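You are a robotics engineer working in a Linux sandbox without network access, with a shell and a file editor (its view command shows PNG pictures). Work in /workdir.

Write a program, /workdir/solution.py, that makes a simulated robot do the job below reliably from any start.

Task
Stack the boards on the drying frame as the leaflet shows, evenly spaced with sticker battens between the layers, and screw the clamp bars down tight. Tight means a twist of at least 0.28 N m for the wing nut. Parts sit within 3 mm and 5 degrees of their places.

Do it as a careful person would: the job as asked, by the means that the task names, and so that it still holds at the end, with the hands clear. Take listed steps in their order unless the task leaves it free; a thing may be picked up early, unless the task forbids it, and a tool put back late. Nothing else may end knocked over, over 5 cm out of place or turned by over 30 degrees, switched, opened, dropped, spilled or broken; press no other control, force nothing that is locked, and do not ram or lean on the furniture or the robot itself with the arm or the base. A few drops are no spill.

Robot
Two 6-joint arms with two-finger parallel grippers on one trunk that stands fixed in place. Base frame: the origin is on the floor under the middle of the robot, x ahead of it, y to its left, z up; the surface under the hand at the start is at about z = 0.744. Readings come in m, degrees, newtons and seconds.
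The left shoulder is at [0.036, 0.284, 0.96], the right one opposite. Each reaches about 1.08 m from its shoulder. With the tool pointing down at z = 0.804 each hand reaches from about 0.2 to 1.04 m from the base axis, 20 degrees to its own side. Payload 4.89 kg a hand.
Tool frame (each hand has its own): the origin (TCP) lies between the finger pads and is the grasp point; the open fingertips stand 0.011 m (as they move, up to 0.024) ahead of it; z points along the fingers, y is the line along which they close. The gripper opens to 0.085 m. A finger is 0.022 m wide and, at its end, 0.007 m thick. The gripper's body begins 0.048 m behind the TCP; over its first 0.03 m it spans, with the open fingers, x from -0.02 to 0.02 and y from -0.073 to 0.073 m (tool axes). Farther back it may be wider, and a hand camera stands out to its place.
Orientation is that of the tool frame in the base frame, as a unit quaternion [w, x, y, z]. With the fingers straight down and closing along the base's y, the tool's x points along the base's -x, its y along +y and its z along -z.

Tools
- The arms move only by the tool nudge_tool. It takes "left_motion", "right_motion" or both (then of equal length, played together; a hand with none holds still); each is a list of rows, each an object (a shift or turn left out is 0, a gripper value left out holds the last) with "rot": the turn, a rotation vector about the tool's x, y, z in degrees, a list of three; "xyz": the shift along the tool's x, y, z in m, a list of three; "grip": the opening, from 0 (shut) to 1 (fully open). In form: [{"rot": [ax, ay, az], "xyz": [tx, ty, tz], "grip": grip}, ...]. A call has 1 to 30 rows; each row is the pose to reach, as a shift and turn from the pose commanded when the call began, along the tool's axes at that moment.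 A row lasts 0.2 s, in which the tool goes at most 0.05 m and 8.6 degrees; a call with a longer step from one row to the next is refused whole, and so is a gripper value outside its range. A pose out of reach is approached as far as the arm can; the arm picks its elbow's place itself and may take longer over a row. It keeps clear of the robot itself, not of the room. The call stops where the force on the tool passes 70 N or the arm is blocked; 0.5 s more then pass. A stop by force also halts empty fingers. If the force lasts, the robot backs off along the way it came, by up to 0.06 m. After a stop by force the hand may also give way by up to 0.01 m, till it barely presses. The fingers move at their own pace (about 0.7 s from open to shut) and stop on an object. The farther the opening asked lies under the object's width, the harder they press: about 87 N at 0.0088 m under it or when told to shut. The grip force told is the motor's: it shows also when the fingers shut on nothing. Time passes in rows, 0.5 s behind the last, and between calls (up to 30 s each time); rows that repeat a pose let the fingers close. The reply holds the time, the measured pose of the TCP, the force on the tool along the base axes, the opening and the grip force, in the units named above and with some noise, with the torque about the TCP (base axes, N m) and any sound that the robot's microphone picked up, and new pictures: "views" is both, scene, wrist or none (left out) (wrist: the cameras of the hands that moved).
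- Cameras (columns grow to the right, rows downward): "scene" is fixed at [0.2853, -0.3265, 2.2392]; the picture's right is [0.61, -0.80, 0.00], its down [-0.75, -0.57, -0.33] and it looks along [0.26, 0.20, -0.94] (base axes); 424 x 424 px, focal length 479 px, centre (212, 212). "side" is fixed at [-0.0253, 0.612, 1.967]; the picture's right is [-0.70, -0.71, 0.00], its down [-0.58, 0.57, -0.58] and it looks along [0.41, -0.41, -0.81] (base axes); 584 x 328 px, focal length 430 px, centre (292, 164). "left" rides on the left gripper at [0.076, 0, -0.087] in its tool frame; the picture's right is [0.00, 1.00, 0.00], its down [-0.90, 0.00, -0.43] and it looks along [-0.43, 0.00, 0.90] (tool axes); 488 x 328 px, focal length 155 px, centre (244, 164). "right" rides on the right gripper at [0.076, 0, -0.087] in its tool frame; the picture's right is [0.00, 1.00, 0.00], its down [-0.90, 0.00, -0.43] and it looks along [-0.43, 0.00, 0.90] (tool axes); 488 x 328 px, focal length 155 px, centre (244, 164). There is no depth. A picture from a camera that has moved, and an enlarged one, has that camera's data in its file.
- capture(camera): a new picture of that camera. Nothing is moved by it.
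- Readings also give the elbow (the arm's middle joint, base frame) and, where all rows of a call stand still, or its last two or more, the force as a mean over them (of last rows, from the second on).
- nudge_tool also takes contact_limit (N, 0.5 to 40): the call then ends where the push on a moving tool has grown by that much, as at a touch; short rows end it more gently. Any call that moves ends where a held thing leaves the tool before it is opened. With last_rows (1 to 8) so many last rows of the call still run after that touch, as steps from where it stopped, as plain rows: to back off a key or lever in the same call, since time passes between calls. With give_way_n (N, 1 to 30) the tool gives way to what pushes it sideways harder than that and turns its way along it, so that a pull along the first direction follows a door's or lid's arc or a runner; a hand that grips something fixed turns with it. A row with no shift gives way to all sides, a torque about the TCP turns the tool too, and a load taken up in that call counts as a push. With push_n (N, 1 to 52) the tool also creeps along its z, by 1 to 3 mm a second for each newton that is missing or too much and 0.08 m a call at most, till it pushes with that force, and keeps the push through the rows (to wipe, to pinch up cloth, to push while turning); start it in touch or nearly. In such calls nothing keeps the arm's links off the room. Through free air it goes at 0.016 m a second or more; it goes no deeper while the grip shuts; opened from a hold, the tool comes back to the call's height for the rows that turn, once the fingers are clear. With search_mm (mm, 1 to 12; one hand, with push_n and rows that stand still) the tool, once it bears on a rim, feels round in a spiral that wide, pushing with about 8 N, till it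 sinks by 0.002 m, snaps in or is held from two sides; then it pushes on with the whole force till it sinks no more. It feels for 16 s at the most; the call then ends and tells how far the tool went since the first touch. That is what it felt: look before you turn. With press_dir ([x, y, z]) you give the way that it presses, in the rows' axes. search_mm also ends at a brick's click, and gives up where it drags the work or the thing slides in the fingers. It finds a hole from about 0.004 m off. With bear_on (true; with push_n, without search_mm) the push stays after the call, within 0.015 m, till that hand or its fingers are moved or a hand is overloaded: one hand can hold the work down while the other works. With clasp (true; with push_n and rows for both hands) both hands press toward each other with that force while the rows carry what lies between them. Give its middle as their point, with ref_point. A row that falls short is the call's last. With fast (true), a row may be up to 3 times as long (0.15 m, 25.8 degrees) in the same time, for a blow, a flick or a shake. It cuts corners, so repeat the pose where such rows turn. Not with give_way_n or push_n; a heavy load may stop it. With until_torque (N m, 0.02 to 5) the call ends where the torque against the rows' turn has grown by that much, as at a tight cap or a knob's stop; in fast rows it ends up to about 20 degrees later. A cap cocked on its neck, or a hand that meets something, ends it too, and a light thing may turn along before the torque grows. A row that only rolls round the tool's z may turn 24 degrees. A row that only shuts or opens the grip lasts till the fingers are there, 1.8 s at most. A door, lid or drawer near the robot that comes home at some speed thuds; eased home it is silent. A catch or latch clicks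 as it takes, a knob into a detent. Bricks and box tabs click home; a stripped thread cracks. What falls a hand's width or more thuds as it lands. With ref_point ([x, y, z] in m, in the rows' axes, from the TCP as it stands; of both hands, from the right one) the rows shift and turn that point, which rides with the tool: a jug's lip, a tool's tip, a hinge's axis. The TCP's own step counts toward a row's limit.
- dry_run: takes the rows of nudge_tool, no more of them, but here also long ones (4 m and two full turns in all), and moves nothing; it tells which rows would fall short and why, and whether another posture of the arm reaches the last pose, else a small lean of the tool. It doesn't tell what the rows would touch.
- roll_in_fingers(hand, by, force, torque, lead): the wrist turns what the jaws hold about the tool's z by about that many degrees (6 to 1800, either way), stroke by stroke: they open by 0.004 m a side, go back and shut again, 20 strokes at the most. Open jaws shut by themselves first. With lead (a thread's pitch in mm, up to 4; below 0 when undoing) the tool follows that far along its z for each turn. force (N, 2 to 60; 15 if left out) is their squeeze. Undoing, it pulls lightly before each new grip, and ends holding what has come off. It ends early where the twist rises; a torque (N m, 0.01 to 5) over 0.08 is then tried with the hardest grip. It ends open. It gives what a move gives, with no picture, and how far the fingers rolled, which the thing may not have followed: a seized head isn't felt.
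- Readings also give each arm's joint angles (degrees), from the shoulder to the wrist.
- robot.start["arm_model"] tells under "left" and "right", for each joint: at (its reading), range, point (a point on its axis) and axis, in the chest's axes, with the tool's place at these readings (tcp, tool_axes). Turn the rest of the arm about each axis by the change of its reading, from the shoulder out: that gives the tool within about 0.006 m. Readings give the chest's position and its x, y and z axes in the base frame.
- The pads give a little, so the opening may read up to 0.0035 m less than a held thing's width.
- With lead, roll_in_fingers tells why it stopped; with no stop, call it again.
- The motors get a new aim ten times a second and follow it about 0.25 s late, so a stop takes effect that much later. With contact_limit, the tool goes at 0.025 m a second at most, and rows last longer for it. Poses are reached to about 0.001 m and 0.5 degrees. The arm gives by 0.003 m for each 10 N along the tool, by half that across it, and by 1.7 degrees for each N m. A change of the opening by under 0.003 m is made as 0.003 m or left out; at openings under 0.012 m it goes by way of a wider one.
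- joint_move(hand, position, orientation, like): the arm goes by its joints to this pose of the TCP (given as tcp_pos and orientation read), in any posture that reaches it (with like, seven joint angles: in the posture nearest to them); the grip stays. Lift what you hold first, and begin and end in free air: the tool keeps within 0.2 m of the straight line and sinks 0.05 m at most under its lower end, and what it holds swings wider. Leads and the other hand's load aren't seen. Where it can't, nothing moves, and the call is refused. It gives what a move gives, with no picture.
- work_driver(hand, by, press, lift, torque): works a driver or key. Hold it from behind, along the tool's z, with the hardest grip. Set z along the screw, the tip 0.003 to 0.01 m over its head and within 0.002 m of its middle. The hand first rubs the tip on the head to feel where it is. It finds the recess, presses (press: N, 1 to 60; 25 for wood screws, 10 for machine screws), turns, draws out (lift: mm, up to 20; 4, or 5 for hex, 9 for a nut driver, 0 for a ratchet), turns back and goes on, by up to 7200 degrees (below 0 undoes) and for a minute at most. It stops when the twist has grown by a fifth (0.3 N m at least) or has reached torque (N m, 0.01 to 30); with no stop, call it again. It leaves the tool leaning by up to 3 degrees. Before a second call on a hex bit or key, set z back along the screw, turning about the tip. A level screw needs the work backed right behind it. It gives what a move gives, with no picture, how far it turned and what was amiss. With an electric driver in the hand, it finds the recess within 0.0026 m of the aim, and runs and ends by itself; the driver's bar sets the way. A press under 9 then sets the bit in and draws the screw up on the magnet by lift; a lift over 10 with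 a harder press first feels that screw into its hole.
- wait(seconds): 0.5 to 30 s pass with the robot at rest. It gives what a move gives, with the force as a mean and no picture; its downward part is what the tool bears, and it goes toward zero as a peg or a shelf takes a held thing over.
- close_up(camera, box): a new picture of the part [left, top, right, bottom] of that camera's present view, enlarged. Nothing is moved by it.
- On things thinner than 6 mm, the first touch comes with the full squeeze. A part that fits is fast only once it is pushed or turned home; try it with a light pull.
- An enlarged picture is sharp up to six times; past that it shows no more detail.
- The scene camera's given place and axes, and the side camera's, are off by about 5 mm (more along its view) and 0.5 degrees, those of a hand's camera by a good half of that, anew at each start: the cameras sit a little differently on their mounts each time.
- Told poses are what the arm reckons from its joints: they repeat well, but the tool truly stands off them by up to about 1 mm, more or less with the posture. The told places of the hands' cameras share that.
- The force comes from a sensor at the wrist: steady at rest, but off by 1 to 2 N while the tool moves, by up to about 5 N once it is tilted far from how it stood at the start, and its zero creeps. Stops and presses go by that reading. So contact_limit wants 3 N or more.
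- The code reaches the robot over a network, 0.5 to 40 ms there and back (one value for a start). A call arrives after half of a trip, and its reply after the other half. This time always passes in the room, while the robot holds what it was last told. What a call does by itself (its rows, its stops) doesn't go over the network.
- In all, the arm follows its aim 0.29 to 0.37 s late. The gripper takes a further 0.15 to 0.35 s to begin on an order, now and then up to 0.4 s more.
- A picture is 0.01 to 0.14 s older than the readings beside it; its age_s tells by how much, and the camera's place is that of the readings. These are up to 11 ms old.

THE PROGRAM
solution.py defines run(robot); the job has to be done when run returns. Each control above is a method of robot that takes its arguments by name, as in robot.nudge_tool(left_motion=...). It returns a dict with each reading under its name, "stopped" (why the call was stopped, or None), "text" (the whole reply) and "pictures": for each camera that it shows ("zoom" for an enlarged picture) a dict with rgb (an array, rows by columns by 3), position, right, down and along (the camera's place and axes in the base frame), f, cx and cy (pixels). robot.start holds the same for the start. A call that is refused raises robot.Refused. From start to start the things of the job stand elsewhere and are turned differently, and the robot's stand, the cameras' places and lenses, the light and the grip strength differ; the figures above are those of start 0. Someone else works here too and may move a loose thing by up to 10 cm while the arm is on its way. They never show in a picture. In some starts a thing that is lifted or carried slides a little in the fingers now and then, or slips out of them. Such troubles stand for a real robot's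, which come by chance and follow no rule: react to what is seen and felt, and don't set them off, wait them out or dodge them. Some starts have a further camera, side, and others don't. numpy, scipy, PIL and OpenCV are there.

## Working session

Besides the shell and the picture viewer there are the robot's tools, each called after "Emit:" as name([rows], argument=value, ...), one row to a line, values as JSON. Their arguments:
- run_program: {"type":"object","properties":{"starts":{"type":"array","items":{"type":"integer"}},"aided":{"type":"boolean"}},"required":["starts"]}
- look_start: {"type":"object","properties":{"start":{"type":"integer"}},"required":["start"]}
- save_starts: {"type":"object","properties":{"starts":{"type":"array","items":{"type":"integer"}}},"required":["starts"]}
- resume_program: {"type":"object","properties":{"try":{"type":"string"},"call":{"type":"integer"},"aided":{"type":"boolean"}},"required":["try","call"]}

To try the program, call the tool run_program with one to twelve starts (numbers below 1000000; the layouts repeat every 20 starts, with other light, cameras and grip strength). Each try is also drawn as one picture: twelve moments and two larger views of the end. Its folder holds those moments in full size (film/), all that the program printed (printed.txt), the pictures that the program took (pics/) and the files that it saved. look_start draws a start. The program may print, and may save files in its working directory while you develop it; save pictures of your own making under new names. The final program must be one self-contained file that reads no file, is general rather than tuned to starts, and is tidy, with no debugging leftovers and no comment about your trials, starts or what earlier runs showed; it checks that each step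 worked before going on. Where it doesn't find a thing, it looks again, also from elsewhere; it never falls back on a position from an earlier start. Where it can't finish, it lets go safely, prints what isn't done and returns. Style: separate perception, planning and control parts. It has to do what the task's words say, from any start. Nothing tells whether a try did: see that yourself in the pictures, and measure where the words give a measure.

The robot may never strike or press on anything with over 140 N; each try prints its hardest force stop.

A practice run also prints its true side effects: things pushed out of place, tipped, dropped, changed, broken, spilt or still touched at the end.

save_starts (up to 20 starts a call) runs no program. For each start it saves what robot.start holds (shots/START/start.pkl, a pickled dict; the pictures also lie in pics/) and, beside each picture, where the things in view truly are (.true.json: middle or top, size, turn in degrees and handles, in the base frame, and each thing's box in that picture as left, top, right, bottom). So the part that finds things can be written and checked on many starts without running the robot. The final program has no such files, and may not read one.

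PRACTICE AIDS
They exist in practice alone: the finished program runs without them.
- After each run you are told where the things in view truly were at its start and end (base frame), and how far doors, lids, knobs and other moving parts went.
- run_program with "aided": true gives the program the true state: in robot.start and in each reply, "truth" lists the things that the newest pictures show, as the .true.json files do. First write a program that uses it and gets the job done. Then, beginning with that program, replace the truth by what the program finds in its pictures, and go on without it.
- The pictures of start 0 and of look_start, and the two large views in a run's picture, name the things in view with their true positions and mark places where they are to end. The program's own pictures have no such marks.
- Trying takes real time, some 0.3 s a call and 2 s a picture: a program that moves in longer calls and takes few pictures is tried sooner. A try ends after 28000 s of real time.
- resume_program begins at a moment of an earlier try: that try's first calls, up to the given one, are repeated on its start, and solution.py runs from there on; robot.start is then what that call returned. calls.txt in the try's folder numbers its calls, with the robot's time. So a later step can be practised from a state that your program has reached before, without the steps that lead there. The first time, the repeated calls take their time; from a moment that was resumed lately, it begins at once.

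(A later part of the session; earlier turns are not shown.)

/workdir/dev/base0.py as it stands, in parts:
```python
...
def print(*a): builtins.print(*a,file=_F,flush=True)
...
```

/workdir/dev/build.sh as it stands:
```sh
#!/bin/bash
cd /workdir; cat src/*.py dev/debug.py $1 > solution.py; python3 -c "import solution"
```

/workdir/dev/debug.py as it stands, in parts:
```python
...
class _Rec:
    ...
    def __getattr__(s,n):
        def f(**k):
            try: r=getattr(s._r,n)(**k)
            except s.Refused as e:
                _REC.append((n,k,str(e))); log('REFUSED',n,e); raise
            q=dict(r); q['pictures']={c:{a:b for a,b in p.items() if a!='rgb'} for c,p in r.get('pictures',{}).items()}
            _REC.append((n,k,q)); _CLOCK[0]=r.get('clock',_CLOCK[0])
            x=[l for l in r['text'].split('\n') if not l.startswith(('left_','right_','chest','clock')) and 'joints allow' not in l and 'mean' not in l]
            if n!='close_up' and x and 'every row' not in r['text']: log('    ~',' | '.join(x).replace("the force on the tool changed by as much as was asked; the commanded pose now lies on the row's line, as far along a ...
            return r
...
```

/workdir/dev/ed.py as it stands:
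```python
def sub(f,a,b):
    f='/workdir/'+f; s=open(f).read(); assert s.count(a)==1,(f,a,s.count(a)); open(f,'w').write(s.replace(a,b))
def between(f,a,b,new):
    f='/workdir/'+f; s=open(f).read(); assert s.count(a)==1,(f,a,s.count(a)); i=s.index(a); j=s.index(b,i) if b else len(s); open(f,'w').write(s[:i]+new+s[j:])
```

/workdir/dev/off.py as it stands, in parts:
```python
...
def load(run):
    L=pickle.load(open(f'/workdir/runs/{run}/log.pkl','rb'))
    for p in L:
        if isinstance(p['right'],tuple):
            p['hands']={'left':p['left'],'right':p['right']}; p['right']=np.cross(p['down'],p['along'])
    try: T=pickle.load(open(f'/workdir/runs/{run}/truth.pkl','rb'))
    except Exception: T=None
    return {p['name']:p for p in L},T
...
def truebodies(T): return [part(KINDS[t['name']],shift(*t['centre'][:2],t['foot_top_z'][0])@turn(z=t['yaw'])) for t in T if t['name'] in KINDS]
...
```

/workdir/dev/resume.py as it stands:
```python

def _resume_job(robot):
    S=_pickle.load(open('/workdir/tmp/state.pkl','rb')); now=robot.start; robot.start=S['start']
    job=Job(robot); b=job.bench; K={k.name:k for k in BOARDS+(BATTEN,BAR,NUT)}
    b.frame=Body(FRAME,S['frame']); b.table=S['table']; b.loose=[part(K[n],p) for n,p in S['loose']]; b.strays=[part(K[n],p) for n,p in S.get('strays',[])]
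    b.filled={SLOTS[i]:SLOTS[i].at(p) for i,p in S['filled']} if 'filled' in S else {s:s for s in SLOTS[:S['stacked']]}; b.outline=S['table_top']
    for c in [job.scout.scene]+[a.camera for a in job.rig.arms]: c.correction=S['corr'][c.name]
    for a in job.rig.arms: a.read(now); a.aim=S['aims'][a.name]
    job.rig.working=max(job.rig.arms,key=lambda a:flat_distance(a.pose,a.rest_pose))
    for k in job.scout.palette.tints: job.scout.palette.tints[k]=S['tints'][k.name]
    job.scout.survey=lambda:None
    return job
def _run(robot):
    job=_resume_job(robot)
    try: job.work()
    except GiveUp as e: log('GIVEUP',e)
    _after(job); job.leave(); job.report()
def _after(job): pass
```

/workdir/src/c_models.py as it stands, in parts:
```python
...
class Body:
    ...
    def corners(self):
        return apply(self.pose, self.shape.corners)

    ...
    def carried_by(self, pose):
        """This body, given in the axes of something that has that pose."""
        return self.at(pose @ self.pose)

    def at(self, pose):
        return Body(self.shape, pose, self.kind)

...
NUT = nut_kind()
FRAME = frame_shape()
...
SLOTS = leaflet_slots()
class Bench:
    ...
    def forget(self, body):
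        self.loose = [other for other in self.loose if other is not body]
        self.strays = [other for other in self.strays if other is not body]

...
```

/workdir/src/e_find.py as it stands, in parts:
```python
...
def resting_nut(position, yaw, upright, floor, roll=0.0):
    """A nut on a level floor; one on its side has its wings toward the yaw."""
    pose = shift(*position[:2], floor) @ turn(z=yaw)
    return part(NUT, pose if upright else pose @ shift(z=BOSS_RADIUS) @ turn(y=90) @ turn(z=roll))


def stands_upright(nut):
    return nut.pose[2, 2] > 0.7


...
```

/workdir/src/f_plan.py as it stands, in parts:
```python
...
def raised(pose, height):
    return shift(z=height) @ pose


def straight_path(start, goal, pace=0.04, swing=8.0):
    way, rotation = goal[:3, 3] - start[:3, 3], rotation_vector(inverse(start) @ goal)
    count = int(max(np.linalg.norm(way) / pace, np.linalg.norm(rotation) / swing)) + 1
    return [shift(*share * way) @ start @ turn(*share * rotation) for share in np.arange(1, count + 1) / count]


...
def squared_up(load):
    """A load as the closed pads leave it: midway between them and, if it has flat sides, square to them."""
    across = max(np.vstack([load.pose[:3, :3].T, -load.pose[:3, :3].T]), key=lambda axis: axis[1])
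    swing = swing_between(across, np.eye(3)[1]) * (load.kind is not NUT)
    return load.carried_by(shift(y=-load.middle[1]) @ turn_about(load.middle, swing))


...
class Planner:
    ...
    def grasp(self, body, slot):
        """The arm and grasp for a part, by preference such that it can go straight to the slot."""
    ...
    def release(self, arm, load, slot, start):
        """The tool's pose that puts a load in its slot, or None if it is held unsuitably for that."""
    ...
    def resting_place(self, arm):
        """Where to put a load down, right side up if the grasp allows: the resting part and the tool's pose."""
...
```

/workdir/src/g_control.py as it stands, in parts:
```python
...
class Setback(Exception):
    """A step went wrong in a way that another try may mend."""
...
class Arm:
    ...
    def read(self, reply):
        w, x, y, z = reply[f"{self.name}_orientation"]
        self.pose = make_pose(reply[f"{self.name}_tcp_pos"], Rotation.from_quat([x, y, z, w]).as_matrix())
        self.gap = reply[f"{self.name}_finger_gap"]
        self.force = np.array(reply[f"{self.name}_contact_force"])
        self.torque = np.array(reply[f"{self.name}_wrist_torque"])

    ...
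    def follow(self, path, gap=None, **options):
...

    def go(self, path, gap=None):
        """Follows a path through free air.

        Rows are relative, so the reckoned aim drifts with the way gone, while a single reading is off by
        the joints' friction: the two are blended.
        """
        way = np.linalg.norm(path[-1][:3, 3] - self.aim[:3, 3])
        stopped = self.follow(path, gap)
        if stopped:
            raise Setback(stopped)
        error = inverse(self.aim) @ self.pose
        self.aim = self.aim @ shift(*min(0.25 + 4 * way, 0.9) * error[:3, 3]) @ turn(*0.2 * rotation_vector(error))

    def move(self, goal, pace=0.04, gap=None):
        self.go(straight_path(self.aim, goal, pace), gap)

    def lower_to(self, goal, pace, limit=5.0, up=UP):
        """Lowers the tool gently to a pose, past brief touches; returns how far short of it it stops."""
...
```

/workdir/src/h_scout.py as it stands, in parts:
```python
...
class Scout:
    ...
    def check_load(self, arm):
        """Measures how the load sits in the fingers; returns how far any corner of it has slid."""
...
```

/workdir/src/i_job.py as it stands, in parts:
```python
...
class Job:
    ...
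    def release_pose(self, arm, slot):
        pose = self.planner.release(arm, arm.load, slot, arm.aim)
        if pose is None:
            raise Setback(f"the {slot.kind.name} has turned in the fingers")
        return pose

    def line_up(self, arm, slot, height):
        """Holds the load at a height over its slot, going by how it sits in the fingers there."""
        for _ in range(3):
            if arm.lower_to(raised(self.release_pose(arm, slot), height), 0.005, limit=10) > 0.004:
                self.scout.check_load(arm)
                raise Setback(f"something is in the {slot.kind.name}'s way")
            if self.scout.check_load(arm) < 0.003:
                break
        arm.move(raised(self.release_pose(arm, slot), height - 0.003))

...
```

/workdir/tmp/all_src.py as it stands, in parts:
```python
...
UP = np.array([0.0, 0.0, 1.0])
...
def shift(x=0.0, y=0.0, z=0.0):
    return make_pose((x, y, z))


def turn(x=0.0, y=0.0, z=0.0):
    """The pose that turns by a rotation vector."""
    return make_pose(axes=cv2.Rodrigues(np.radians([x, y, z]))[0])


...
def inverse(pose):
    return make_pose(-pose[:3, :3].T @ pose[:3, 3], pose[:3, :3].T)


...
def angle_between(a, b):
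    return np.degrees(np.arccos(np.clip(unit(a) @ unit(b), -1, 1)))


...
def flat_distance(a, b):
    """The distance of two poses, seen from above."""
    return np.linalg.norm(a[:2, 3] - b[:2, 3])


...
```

```bash
cd /workdir; python3 - <<'E'
exec(open('dev/ed.py').read())
J='src/i_job.py'; C='src/g_control.py'
sub(J,'''            if arm.lower_to(raised(self.release_pose(arm, slot), height), 0.005, limit=10) > 0.004:
                self.scout.check_load(arm)
                raise Setback(f"something is in the {slot.kind.name}'s way")
''','''            arm.move(raised(self.release_pose(arm, slot), height), pace=0.005, contact_limit=12)
''')
sub(C,'def go(self, path, gap=None):','def go(self, path, gap=None, **options):')
sub(C,'stopped = self.follow(path, gap)\n','stopped = self.follow(path, gap, **options)\n')
sub(C,'''    def move(self, goal, pace=0.04, gap=None):
        self.go(straight_path(self.aim, goal, pace), gap)''','''    def move(self, goal, pace=0.04, **options):
        self.go(straight_path(self.aim, goal, pace), **options)''')
sub('dev/debug.py',"and 'mean' not in l]","and 'mean' not in l and 'stops so far' not in l]")
E
cat > dev/t10.py <<'E'
exec(open('/workdir/dev/rv.py').read())
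import json
LOG=[]
def log(*a): LOG.append(a)
def layout(n):
    T={}
    for s in (n,n+20,n+40):
      if s==n:
        for f in glob.glob(f'/workdir/shots/{s}/pics/*.true.json'):
            for t in json.load(open(f))['things']: T[t['name'],tuple(t['centre'])]=t
    return list(T.values())
def one(n):
    class Fake:
        start=pickle.load(open(f'/workdir/shots/{n}/start.pkl','rb'))
        def dry_run(s,**k): return {'text':''}
    job=Job(Fake()); b=job.bench; T=layout(n); rng=np.random.default_rng(n)
    f=[t for t in T if t['name']=='drying frame'][0]; b.table=f['foot_top_z'][0]
    b.frame=Body(FRAME,shift(*f['centre'][:2],b.table)@turn(z=f['yaw'])); b.loose=truebodies(T)
    b.outline=cv2.convexHull(np.float32(np.vstack([x.corners[:,:2] for x in b.loose+[b.frame]])))
    b.loose+=[resting_nut(t['centre'],rng.uniform(0,360),abs(t['tilt'])<20,b.table) for t in T if t['name']=='wing nut']
    o=[]; t0=time.time()
    for slot in SLOTS:
        c=sorted([x for x in b.loose if x.kind is slot.kind],key=lambda x:flat_distance(x.pose,job.rig.working.aim))
        s='?'
        for body in c:
            s=''
            for k in range(4):
                arm,g=job.planner.grasp(body,slot)
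                if not g: s+='X'; break
                cost=LOG[-1][1]; s+=f'{cost:.0f}'
                if cost>3 and slot.kind is not NUT: s+=f'({abs((inverse(body.pose)@g.pose)[0,3]):.2f},{angle_between(g.pose[:3,2],-UP):.0f},{LOG[-1][7]*1e3:.0f})'
                arm.pose=arm.aim=g.pose; arm.load=squared_up(body.carried_by(inverse(g.pose))); arm.gap=g.width; b.forget(body); job.rig.working=arm
                r=job.planner.release(arm,arm.load,slot,arm.aim)
                if r is not None: arm.pose=arm.aim=raised(r,0.2); arm.load=None; break
                try: body,p=job.planner.resting_place(arm)
                except Setback: s+='NOPLACE'; arm.load=None; break
                if body.kind is NUT and not stands_upright(body): body=body.at(body.pose@turn(z=20))
                b.loose.append(body); arm.load=None; s+='>'
            if g: break
        o.append(s); b.filled[slot]=slot
    return f'{n} '+' '.join(o)+f'  t={time.time()-t0:.0f}'
if __name__=='__main__':
    import multiprocessing as mp
    with mp.get_context('fork').Pool(4) as P:
        for l in P.imap(one,range(20)): print(l)
E
nproc; OMP_NUM_THREADS=1 OPENBLAS_NUM_THREADS=1 python3 dev/t10.py
```

```text
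2
0 4(0.05,0,-0) 0 0 0 1 0 0 0 0 0 0 0 0 0 0 ? ? ? ?  t=2
1 0 0 6(0.05,0,14) 1 0 0 1 0 0 2 0 0 0 0 0 ? ? ? ?  t=2
2 0 1 0 1 1 0 0 0 0 3 0 0 0 1 0 ? ? ? ?  t=2
3 1 0 0 1 0 0 0 0 0 0 0 0 0 1 0 ? ? ? ?  t=2
4 0 1 0 2 2 3(0.05,5,5) 0 0 0 0 0 0 0 0 0 ? ? ? ?  t=2
5 0 1 0 3 4(0.05,0,0) 2 0 0 0 0 0 0 0 1 0 ? ? ? ?  t=3
6 3(0.06,28,5) 3(0.05,0,-0) 0 0 1 3 0 0 0 0 0 0 0 0 0 ? ? ? ?  t=2
7 0 0 0 0 0 1 0 0 0 0 0 0 0 2 0 ? ? ? ?  t=2
8 3(0.06,28,5) 0 3 2 0 1 0 0 0 0 0 0 0 0 0 ? ? ? ?  t=1
9 2 0 0 5(0.02,9,2) 0 5(0.05,9,2) 2 0 0 0 0 0 0 0 0 ? ? ? ?  t=3
10 0 0 0 0 0 1 0 0 0 0 0 0 0 0 0 ? ? ? ?  t=1
11 2 3 0 2 0 0 4(0.05,0,-1) 0 0 0 0 0 0 0 0 ? ? ? ?  t=3
12 0 0 2 1 0 0 1 0 0 1 0 0 0 0 0 ? ? ? ?  t=1
13 0 0 0 0 0 0 0 0 1 0 0 0 0 0 0 ? ? ? ?  t=1
14 0 0 0 0 0 1 0 0 10(0.02,9,-3) 0 0 0 0 0 0 ? ? ? ?  t=5
15 0 0 0 0 1 0 1 0 0 0 0 0 0 0 0 ? ? ? ?  t=1
16 0 0 0 0 0 1 0 0 0 1 0 0 0 0 7(0.02,13,25) ? ? ? ?  t=1
17 0 0 5(0.05,9,3) 0 3 0 1 0 0 0 0 0 0 0 0 ? ? ? ?  t=2
18 0 0 0 1 1 0 0 0 0 0 0 0 0 0 0 ? ? ? ?  t=1
19 0 0 0 4(0.02,0,-1) 5(0.02,9,2) 3 0 0 0 0 0 0 0 1 0 ? ? ? ?  t=2
```

```bash
cd /workdir; python3 - <<'E'
import json,glob,collections
for s in (0,1,2):
  for f in glob.glob(f'/workdir/shots/{s}/pics/*.true.json'):
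    print(f,collections.Counter(t['name'] for t in json.load(open(f))['things']))
E
ls runs/023_start0
```

```text
/workdir/shots/0/pics/000_side.true.json Counter({'sticker batten': 4, 'dark board': 3, 'orange board': 3, 'pale board': 3, 'clamp bar': 2, 'drying frame': 1})
/workdir/shots/0/pics/000_scene.true.json Counter({'sticker batten': 4, 'dark board': 3, 'orange board': 3, 'pale board': 3, 'clamp bar': 2, 'drying frame': 1})
/workdir/shots/0/pics/000_right.true.json Counter({'sticker batten': 4, 'dark board': 3, 'orange board': 3, 'pale board': 3, 'clamp bar': 2, 'drying frame': 1})
/workdir/shots/0/pics/000_left.true.json Counter({'sticker batten': 4, 'dark board': 3, 'orange board': 3, 'pale board': 3, 'clamp bar': 2, 'drying frame': 1})
/workdir/shots/1/pics/000_side.true.json Counter({'sticker batten': 4, 'dark board': 3, 'orange board': 3, 'pale board': 3, 'clamp bar': 2, 'drying frame': 1})
/workdir/shots/1/pics/000_scene.true.json Counter({'sticker batten': 4, 'dark board': 3, 'orange board': 3, 'pale board': 3, 'clamp bar': 2, 'drying frame': 1})
/workdir/shots/1/pics/000_right.true.json Counter({'sticker batten': 4, 'dark board': 3, 'orange board': 3, 'pale board': 3, 'clamp bar': 2, 'drying frame': 1})
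/workdir/shots/1/pics/000_left.true.json Counter({'sticker batten': 4, 'dark board': 3, 'orange board': 3, 'pale board': 3, 'clamp bar': 2, 'drying frame': 1})
/workdir/shots/2/pics/000_side.true.json Counter({'sticker batten': 4, 'dark board': 3, 'orange board': 3, 'pale board': 3, 'clamp bar': 2, 'drying frame': 1})
/workdir/shots/2/pics/000_scene.true.json Counter({'sticker batten': 4, 'dark board': 3, 'orange board': 3, 'pale board': 3, 'clamp bar': 2, 'drying frame': 1})
/workdir/shots/2/pics/000_right.true.json Counter({'sticker batten': 4, 'dark board': 3, 'orange board': 3, 'pale board': 3, 'clamp bar': 2, 'drying frame': 1})
/workdir/shots/2/pics/000_left.true.json Counter({'sticker batten': 4, 'dark board': 3, 'orange board': 3, 'pale board': 3, 'clamp bar': 2, 'drying frame': 1})
calls.txt
film
film.png
out.txt
pics
printed.txt
rec.pkl
solution.py
```

```bash
cd /workdir; cp tmp/state_013_486.pkl tmp/state.pkl; dev/build.sh "dev/resume.py dev/r3.py"
```

```text
(no output)
```

Emit:
resume_program(try="013_start2", call=486)

```text
start 2: the program ran to its end; ended at 1756 s after 553 calls; force stops 1, the hardest at 70 N; side effects: none; picture: runs/024_start2/film.png
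truly, at the start (base frame, m): drying frame middle [0.667, -0.024, 0.819], turned -91.0 degrees; dark board middle [0.476, 0.349, 0.749], turned -95.0 degrees; dark board middle [0.779, 0.31, 0.749], turned -91.0 degrees; dark board middle [0.458, -0.443, 0.749], turned -93.0 degrees; sticker batten middle [0.603, -0.374, 0.747], turned 86.0 degrees; sticker batten middle [0.675, -0.35, 0.747], turned -92.0 degrees; orange board middle [0.554, 0.375, 0.749], turned 92.0 degrees; orange board middle [0.696, 0.301, 0.749], turned -95.0 degrees; orange board middle [0.931, 0.332, 0.749], turned -93.0 degrees; sticker batten middle [0.724, -0.38, 0.747], turned -89.0 degrees; sticker batten middle [0.772, -0.393, 0.747], turned -92.0 degrees; pale board middle [0.624, 0.295, 0.749], turned -90.0 degrees; pale board middle [0.843, 0.277, 0.749], turned -89.0 degrees; pale board middle [0.53, -0.409, 0.749], turned -87.0 degrees; clamp bar middle [0.824, -0.39, 0.751], turned -92.0 degrees; clamp bar middle [0.881, -0.351, 0.751], turned -91.0 degrees
truly, at the end (base frame, m): drying frame middle [0.663, -0.025, 0.819], turned -93.0 degrees; dark board middle [0.601, -0.022, 0.794], turned -93.0 degrees; dark board middle [0.663, -0.024, 0.794], turned -93.0 degrees; dark board middle [0.726, -0.028, 0.794], turned -93.0 degrees; sticker batten middle [0.669, 0.086, 0.81], turned 177.0 degrees; sticker batten middle [0.659, -0.134, 0.81], turned 177.0 degrees; orange board middle [0.602, -0.023, 0.826], turned 87.0 degrees; orange board middle [0.665, -0.025, 0.826], turned -92.0 degrees; orange board middle [0.727, -0.028, 0.826], turned -93.0 degrees; sticker batten middle [0.659, -0.135, 0.842], turned -2.0 degrees; sticker batten middle [0.669, 0.085, 0.842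], turned -2.0 degrees; pale board middle [0.662, -0.025, 0.858], turned -92.0 degrees; pale board middle [0.601, -0.023, 0.858], turned -93.0 degrees; pale board middle [0.725, -0.028, 0.858], turned -93.0 degrees; clamp bar middle [0.667, 0.085, 0.878], turned -3.0 degrees; clamp bar middle [0.659, -0.134, 0.878], turned 177.0 degrees
Setback: the fingers did not close on the wing nut
Setback: a wing nut is not on its rod as it was left
Setback: a wing nut is not on its rod as it was left
Setback: a wing nut is not on its rod as it was left
Setback: a wing nut is not on its rod as it was left
Setback: a wing nut is not on its rod as it was left
Setback: a wing nut is not on its rod as it was left
Setback: a wing nut is not on its rod as it was left
Setback: a wing nut is not on its rod as it was left
The stack is built and all wing nuts are tight.
```

```bash
cd /workdir; grep -v "stroke\|  load" runs/024_start2/out.txt | sed 's/np.float64//g' | cut -c1-190 | sed -n '1,/rif/p'
```

```text
[0 0s] SLOT 15 wing nut
[3 726s]   nut [0.8, 0.71] True [ 0.4514 -0.0179  0.7396] 1.0 [ 0. -0.  0.]mm [0.   0.   0.34]deg
[5 726s]   grasp 0.26 right [0.     0.     0.0302] [-0.  0. -1.] 0.0562 room 0.0119 roll 30
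[7 730s]   still there 0.94 1.0 [ 0.5  0.1 -0.6]mm [0. 0. 0.]deg
[16 745s]   rod 0.95 [-0.  -0.3  0. ]mm [0. 0. 0.]deg
[19 750s]     ~ stopped in row 8 (right hand): touch
[20 751s]     ~ stopped in row 4 (right hand): touch
[20 751s]   on rod [-0.4 -0.3  2.5] [-0.5  0.1  3.4]mm [0.01 0.11 0.12]deg
[21 751s]   tilt [0.8562 0.279 ]
[22 758s]   started [-0.6 -0.3  6.2] [ 0.02 -0.02  0.04] [ 0.7697 -0.1353  0.9257]
[23 760s]   pulled [ 3.5  0.3 -1.9] [ 0.07 -0.16  0.04] [ 0.7697 -0.1353  0.9257]
[48 826s] SLOT 16 wing nut
[54 836s]   rolls [(0.96, 0.93), (0.97, 0.74), (0.96, 0.77), (0.65, 0.65), (0.66, 0.67)]
[54 836s]   nut [0.83, 0.81] False [ 0.5567 -0.2163  0.7487] 0.96 [ 0.  -0.5 -0.1]mm [-1.01  0.    0.  ]deg
[55 836s]   grasp 12.33 right [-0.0177  0.      0.0093] [ 0.0632  0.3361 -0.9397] 0.0562 room 0.0085 roll -79
[57 841s]   still there 0.89 0.86 [0.3 0.1 0. ]mm [0. 0. 0.]deg
[64 854s]   put down [ 0.557  -0.3074  0.7487] [ 0.168   0.285  -0.9437] -68
[68 862s]   down 0.0 [-0.6  0.2  1.5]
[76 872s]   rolls [(0.74, 0.61), (0.76, 0.69), (0.69, 0.58), (0.91, 0.94), (0.63, 0.46)]
[76 872s]   nut [0.71, 0.63] False [ 0.5621 -0.3087  0.7487] 0.91 [ 0.   1.6 -0.7]mm [ 0.79 -0.14 20.  ]deg
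[77 872s]   grasp 8.9 right [-0.0115  0.0042  0.0153] [ 0. -0. -1.] 0.0548 room 0.025 roll 120
[79 877s]   still there 0.91 0.95 [ 0.8 -0.7 -0.4]mm [0. 0. 0.]deg
[81 882s]     ~ stopped in row 1 (right hand): the force on the tool passed its limit at 70 N (the readings are from after the stop); the commanded pose is now the measured one
[82 883s] SETBACK the fingers did not close on the wing nut [ 0.5669 -0.2939  0.7666]
[82 883s] SLOT 16 wing nut
[88 891s]   rolls [(0.7, 0.65), (0.79, 0.67), (0.7, 0.58), (0.89, 0.94), (0.61, 0.51)]
[88 891s]   nut [0.7, 0.6] False [ 0.5641 -0.3107  0.7487] 0.89 [ 0.   0.9 -0.6]mm [-1.7  0.3 20. ]deg
[89 891s]   grasp 10.91 right [-0.0115  0.0042  0.0153] [ 0. -0. -1.] 0.0548 room 0.025 roll 120
[91 896s]   still there 0.93 0.93 [ 0.5 -1.  -0. ]mm [0. 0. 0.]deg
[98 904s]   put down [ 0.5626 -0.3107  0.7396] [ 0.3044  0.8139 -0.4948] 71
[102 912s]   down 0.0003 [-1.6 -0.3 -0.6]
[108 921s]   nut [0.71, 0.57] True [ 0.5599 -0.3132  0.7396] 0.98 [0.1 0.  0. ]mm [0.   0.   0.08]deg
[109 921s]   grasp 0.26 right [0.     0.     0.0302] [ 0. -0. -1.] 0.0562 room 0.025 roll 90
[111 926s]   still there 0.93 0.94 [-0.3 -0.7 -0.7]mm [0. 0. 0.]deg
[121 944s]   rod 0.93 [0.  0.7 0. ]mm [0. 0. 0.]deg
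[124 948s]     ~ stopped in row 8 (right hand): touch
[125 950s]     ~ stopped in row 4 (right hand): touch
[125 950s]   on rod [-0.6 -0.4  2.8] [-0.1  0.2  3.2]mm [ 0.11 -0.   -0.08]deg
[126 950s]   tilt [0.5041 0.9075]
[127 956s]   started [ 1.4 -0.7  6.9] [ 0.09 -0.11  0.03] [ 0.559  -0.1313  0.9256]
[128 958s]   pulled [ 4.1  1.  -4.8] [ 0.08 -0.23  0.05] [ 0.559  -0.1313  0.9256]
[151 1016s] SLOT 17 wing nut
[157 1023s]   rolls [(0.99, 0.93), (0.88, 0.72), (0.89, 0.53), (0.53, 0.49), (0.91, 0.47)]
[157 1023s]   nut [0.88] False [ 0.4841 -0.2028  0.7487] 0.99 [ 0.  0. -0.]mm [ 0.11 -0.   -0.  ]deg
[160 1023s]   grasp 8.68 right [-0.0153  0.      0.0153] [ 0.  0. -1.] 0.0562 room 0.0044 roll 89
[162 1026s]   still there 0.95 0.94 [ 1.1 -0.2 -0.7]mm [0. 0. 0.]deg
[169 1034s]   put down [ 0.5145 -0.294   0.7396] [ 0.0083  0.8701 -0.4928] 44
[173 1042s]   down 0.0005 [-1.2 -0.8 -0.2]
[179 1050s]   nut [0.73] True [ 0.5141 -0.2951  0.7396] 0.98 [ 0.2 -0.1  0. ]mm [ 0.    0.   -0.17]deg
[180 1050s]   grasp 0.23 right [0.     0.     0.0302] [ 0. -0. -1.] 0.0562 room 0.025 roll 90
[182 1054s]   still there 0.95 0.97 [-0.6 -0.1 -0.9]mm [0. 0. 0.]deg
[192 1072s]   rod 0.91 [-0.8 -0.4  0. ]mm [0. 0. 0.]deg
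[195 1077s]     ~ stopped in row 6 (right hand): touch
[196 1078s]   on rod [-1.  -0.3  4.9] [0.3 0.3 2.8]mm [-0.11 -0.01 -0.04]deg
[197 1078s]   tilt [0.8918 0.1697]
[198 1085s]   started [-1.1  0.1  9.9] [-0.03 -0.15  0.04] [0.7739 0.0837 0.9265]
[199 1087s]   pulled [-1.4 -0.1  0.3] [ 0.05 -0.24  0.03] [0.7739 0.0837 0.9265]
[224 1152s] SLOT 18 wing nut
[231 1170s]   rolls [(0.95, 0.93), (0.86, 0.65), (0.9, 0.66), (0.54, 0.61), (0.94, 0.52)]
[231 1170s]   nut [0.8] False [0.4478 0.0407 0.7487] 0.95 [0.  0.2 0.2]mm [ 0.53  0.   -0.  ]deg
[232 1170s]   grasp 8.04 left [-0.0177  0.      0.0213] [-0.0336 -0.3404 -0.9397] 0.0562 room 0.0183 roll 76
[234 1173s]   still there 0.94 0.96 [ 1.3 -0.2 -1.7]mm [0. 0. 0.]deg
[241 1182s]   put down [0.5374 0.2496 0.7396] [ 0.4112  0.6656 -0.6228] 98
[245 1190s]   down 0.0003 [ 5.6 -3.6  0.8]
[251 1200s]   nut [0.73] True [0.5368 0.2494 0.7396] 0.99 [-0.  -0.3  0. ]mm [0.  0.  0.1]deg
[253 1200s]   grasp 0.13 left [0.     0.     0.0302] [-0.  0. -1.] 0.0562 room 0.025 roll -63
[255 1203s]   still there 0.96 1.0 [ 0.5 -0.3 -0.4]mm [0. 0. 0.]deg
[264 1216s]   rod 0.89 [ 0.4 -0.1  0. ]mm [0. 0. 0.]deg
[267 1221s]     ~ stopped in row 9 (left hand): touch
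[268 1222s]     ~ stopped in row 4 (left hand): touch
[268 1222s]   on rod [ 0.8 -0.1  1.1] [-0.2  0.1  3.5]mm [-0.04 -0.11  0.18]deg
[269 1222s]   tilt [ 0.954  -0.4053]
[270 1228s]   started [ 0.3 -2.8  4. ] [0.   0.01 0.05] [0.5641 0.0884 0.9262]
[271 1230s]   pulled [ 2.2 -3.9 -5.2] [-0.04 -0.05  0.06] [0.5641 0.0885 0.9263]
[297 1297s]   frame 0.63 [0.2 2.2 0. ]mm [ 0.    0.   -0.05]deg
[298 1297s]   nut on rod 1.0 [ 0.8 -0.4  0.2]mm [ 0.    0.   -1.02]deg
[300 1305s] start -93.82 [-0.3  0.3  1.3] [-0.06 -0.03  0.03] 0.054 [0.5627 0.0894 0.9202]
[301 1328s] rif {'by': 400, 'force': 30, 'torque': 0.35, 'lead': 1.25} 125.92 [-0.1  0.5  0.8] [-0.09 -0.01  0.03] 0.0612 [0.5637 0.0883 0.9191]
```

```bash
cd /workdir; sed -n '/ start /,$p' runs/024_start2/out.txt | cut -c1-420 | head -40
```

```text
[300 1305s] start -93.82 [-0.3  0.3  1.3] [-0.06 -0.03  0.03] 0.054 [0.5627 0.0894 0.9202]
[301 1328s]     ~ fingers rolled: 400.0 | strokes: 3
[301 1328s] rif {'by': 400, 'force': 30, 'torque': 0.35, 'lead': 1.25} 125.92 [-0.1  0.5  0.8] [-0.09 -0.01  0.03] 0.0612 [0.5637 0.0883 0.9191]
[301 1328s] que: [-0.09, -0.01, 0.03] | left_finger_gap: 0.0612 | left_gripper_force: 0.1 | left_joint angles: [20.6, 20.6, 0.0, 99.4, 119.7, 90.3, -125.9] | left_elbow: [0.1979, 0.361, 1.3581] | right_tcp_pos: [0.2977, -0.799, 1.1473] | right_orientation: [0.001, 0.001, 1.0, 0.001] | right_contact_force: [-0.9, 0.0, 2.8] | right_mean force: [-1.1, -0.06, 2.57] | right_wrist_torque: [0.0, -0.16, -0.03] | right_finger
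[306 1334s]   frame 0.67 [ 1.3 -1.2  0. ]mm [0.   0.   0.07]deg
[307 1334s]   nut on rod 0.98 [-0.7 -0.3  0. ]mm [0.   0.   0.41]deg
[310 1344s] grip -54.6 [ 1.8 -1.6  1.1] [-0.12  0.03  0.04] 0.042 [0.5629 0.0881 0.919 ]
[311 1344s] on -54.21 [ 1.1 -3.3  0.9] [-0.03  0.04  0.1 ] 0.042 [0.5629 0.0881 0.919 ]
[312 1345s] on -53.81 [ 1.1 -3.6  1.3] [0.   0.05 0.11] 0.042 [0.5629 0.0881 0.919 ]
[313 1346s] on -53.34 [ 1.1 -3.6  1.5] [-0.02  0.05  0.11] 0.042 [0.5629 0.0881 0.919 ]
[314 1347s] on -52.98 [ 1.  -3.6  1.3] [-0.02  0.03  0.11] 0.042 [0.5629 0.0881 0.919 ]
[315 1348s] on -52.29 [ 0.6 -3.5  1.1] [-0.01 -0.02  0.13] 0.042 [0.5629 0.0881 0.919 ]
[316 1348s] on -51.89 [ 0.4 -3.7  1.1] [ 0.01 -0.04  0.11] 0.042 [0.5629 0.0881 0.919 ]
[317 1349s] on -51.42 [ 0.6 -4.   1.2] [ 0.08 -0.03  0.1 ] 0.042 [0.5629 0.0881 0.919 ]
[318 1350s] on -50.84 [ 0.5 -4.1  1.5] [ 0.08 -0.03  0.11] 0.042 [0.5629 0.0881 0.919 ]
[319 1351s] on -50.36 [ 0.8 -4.1  1.2] [0.07 0.01 0.11] 0.042 [0.5629 0.0881 0.919 ]
[320 1352s] on -50.0 [ 0.8 -3.5  1.1] [-0.01  0.02  0.1 ] 0.042 [0.5629 0.0881 0.919 ]
[321 1352s] off -50.0 [ 0.7 -3.7  1.1] [0.04 0.02 0.09] 0.042 [0.5629 0.0881 0.919 ]
[322 1353s] off -50.7 [ 0.9 -3.6  1.4] [ 0.02  0.03 -0.02] 0.042 [0.5629 0.0881 0.919 ]
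[323 1354s] off -51.06 [ 1.1 -3.7  1.8] [ 0.01  0.05 -0.02] 0.042 [0.5629 0.0881 0.919 ]
[324 1355s] off -51.42 [ 1.1 -3.4  1.3] [-0.01  0.07 -0.01] 0.042 [0.5629 0.0881 0.919 ]
[325 1356s] off -52.0 [ 0.9 -3.3  1.3] [-0.02  0.03 -0.02] 0.042 [0.5629 0.0881 0.919 ]
[326 1356s] off -52.36 [ 0.5 -3.6  1.4] [ 0.03 -0.01  0.  ] 0.042 [0.5629 0.0881 0.919 ]
[327 1357s] off -53.09 [ 0.6 -3.4  1.3] [-0.01  0.   -0.02] 0.042 [0.5629 0.0881 0.919 ]
[328 1358s] off -53.45 [ 0.7 -3.2  1.4] [-0.04  0.   -0.01] 0.042 [0.5629 0.0881 0.919 ]
[329 1359s] off -54.0 [ 0.7 -3.   1.5] [-0.07 -0.01 -0.02] 0.042 [0.5629 0.0881 0.919 ]
[330 1360s] off -54.37 [ 1.  -3.1  1. ] [-0.05  0.04 -0.02] 0.042 [0.5629 0.0881 0.919 ]
[331 1361s] off -55.08 [ 0.8 -3.4  1.3] [-0.02  0.01 -0.03] 0.042 [0.5629 0.0882 0.919 ]
[332 1361s] off -55.44 [ 0.8 -3.2  1.4] [-0.04  0.03 -0.01] 0.042 [0.5629 0.0882 0.919 ]
[333 1362s] off -56.06 [ 0.6 -2.8  1.4] [-0.09 -0.01 -0.03] 0.042 [0.5629 0.0882 0.919 ]
[334 1363s] off -56.42 [ 0.7 -3.2  1.1] [-0.02  0.02 -0.01] 0.042 [0.5629 0.0882 0.919 ]
[335 1364s] off -59.32 [ 0.7 -3.1  1.8] [-0.01 -0.02 -0.02] 0.042 [0.5629 0.0882 0.919 ]
[336 1365s] off -62.22 [ 1.  -3.6  1.3] [ 0.03  0.06 -0.04] 0.042 [0.563  0.0882 0.919 ]
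[337 1367s] off -65.27 [ 0.7 -3.5  1.1] [ 0.    0.03 -0.02] 0.042 [0.563  0.0882 0.919 ]
[338 1368s] off -68.18 [ 0.6 -3.   1.7] [-0.04  0.02 -0.06] 0.042 [0.563  0.0882 0.919 ]
[339 1369s] on -67.89 [ 0.6 -2.8  1.4] [-0.1   0.02  0.07] 0.042 [0.563  0.0882 0.919 ]
[340 1370s] on -67.05 [ 0.9 -3.2  1.1] [-0.05  0.06  0.08] 0.042 [0.563  0.0882 0.919 ]
[341 1370s] on -65.81 [ 0.4 -3.7  1.2] [0.03 0.   0.11] 0.042 [0.563  0.0882 0.919 ]
[342 1371s] on -64.88 [ 0.7 -3.   1.6] [-0.05  0.04  0.07] 0.042 [0.563  0.0882 0.919 ]
[343 1372s] on -63.74 [ 0.9 -3.1  1.6] [-0.09 -0.01  0.13] 0.042 [0.5629 0.0882 0.919 ]
```

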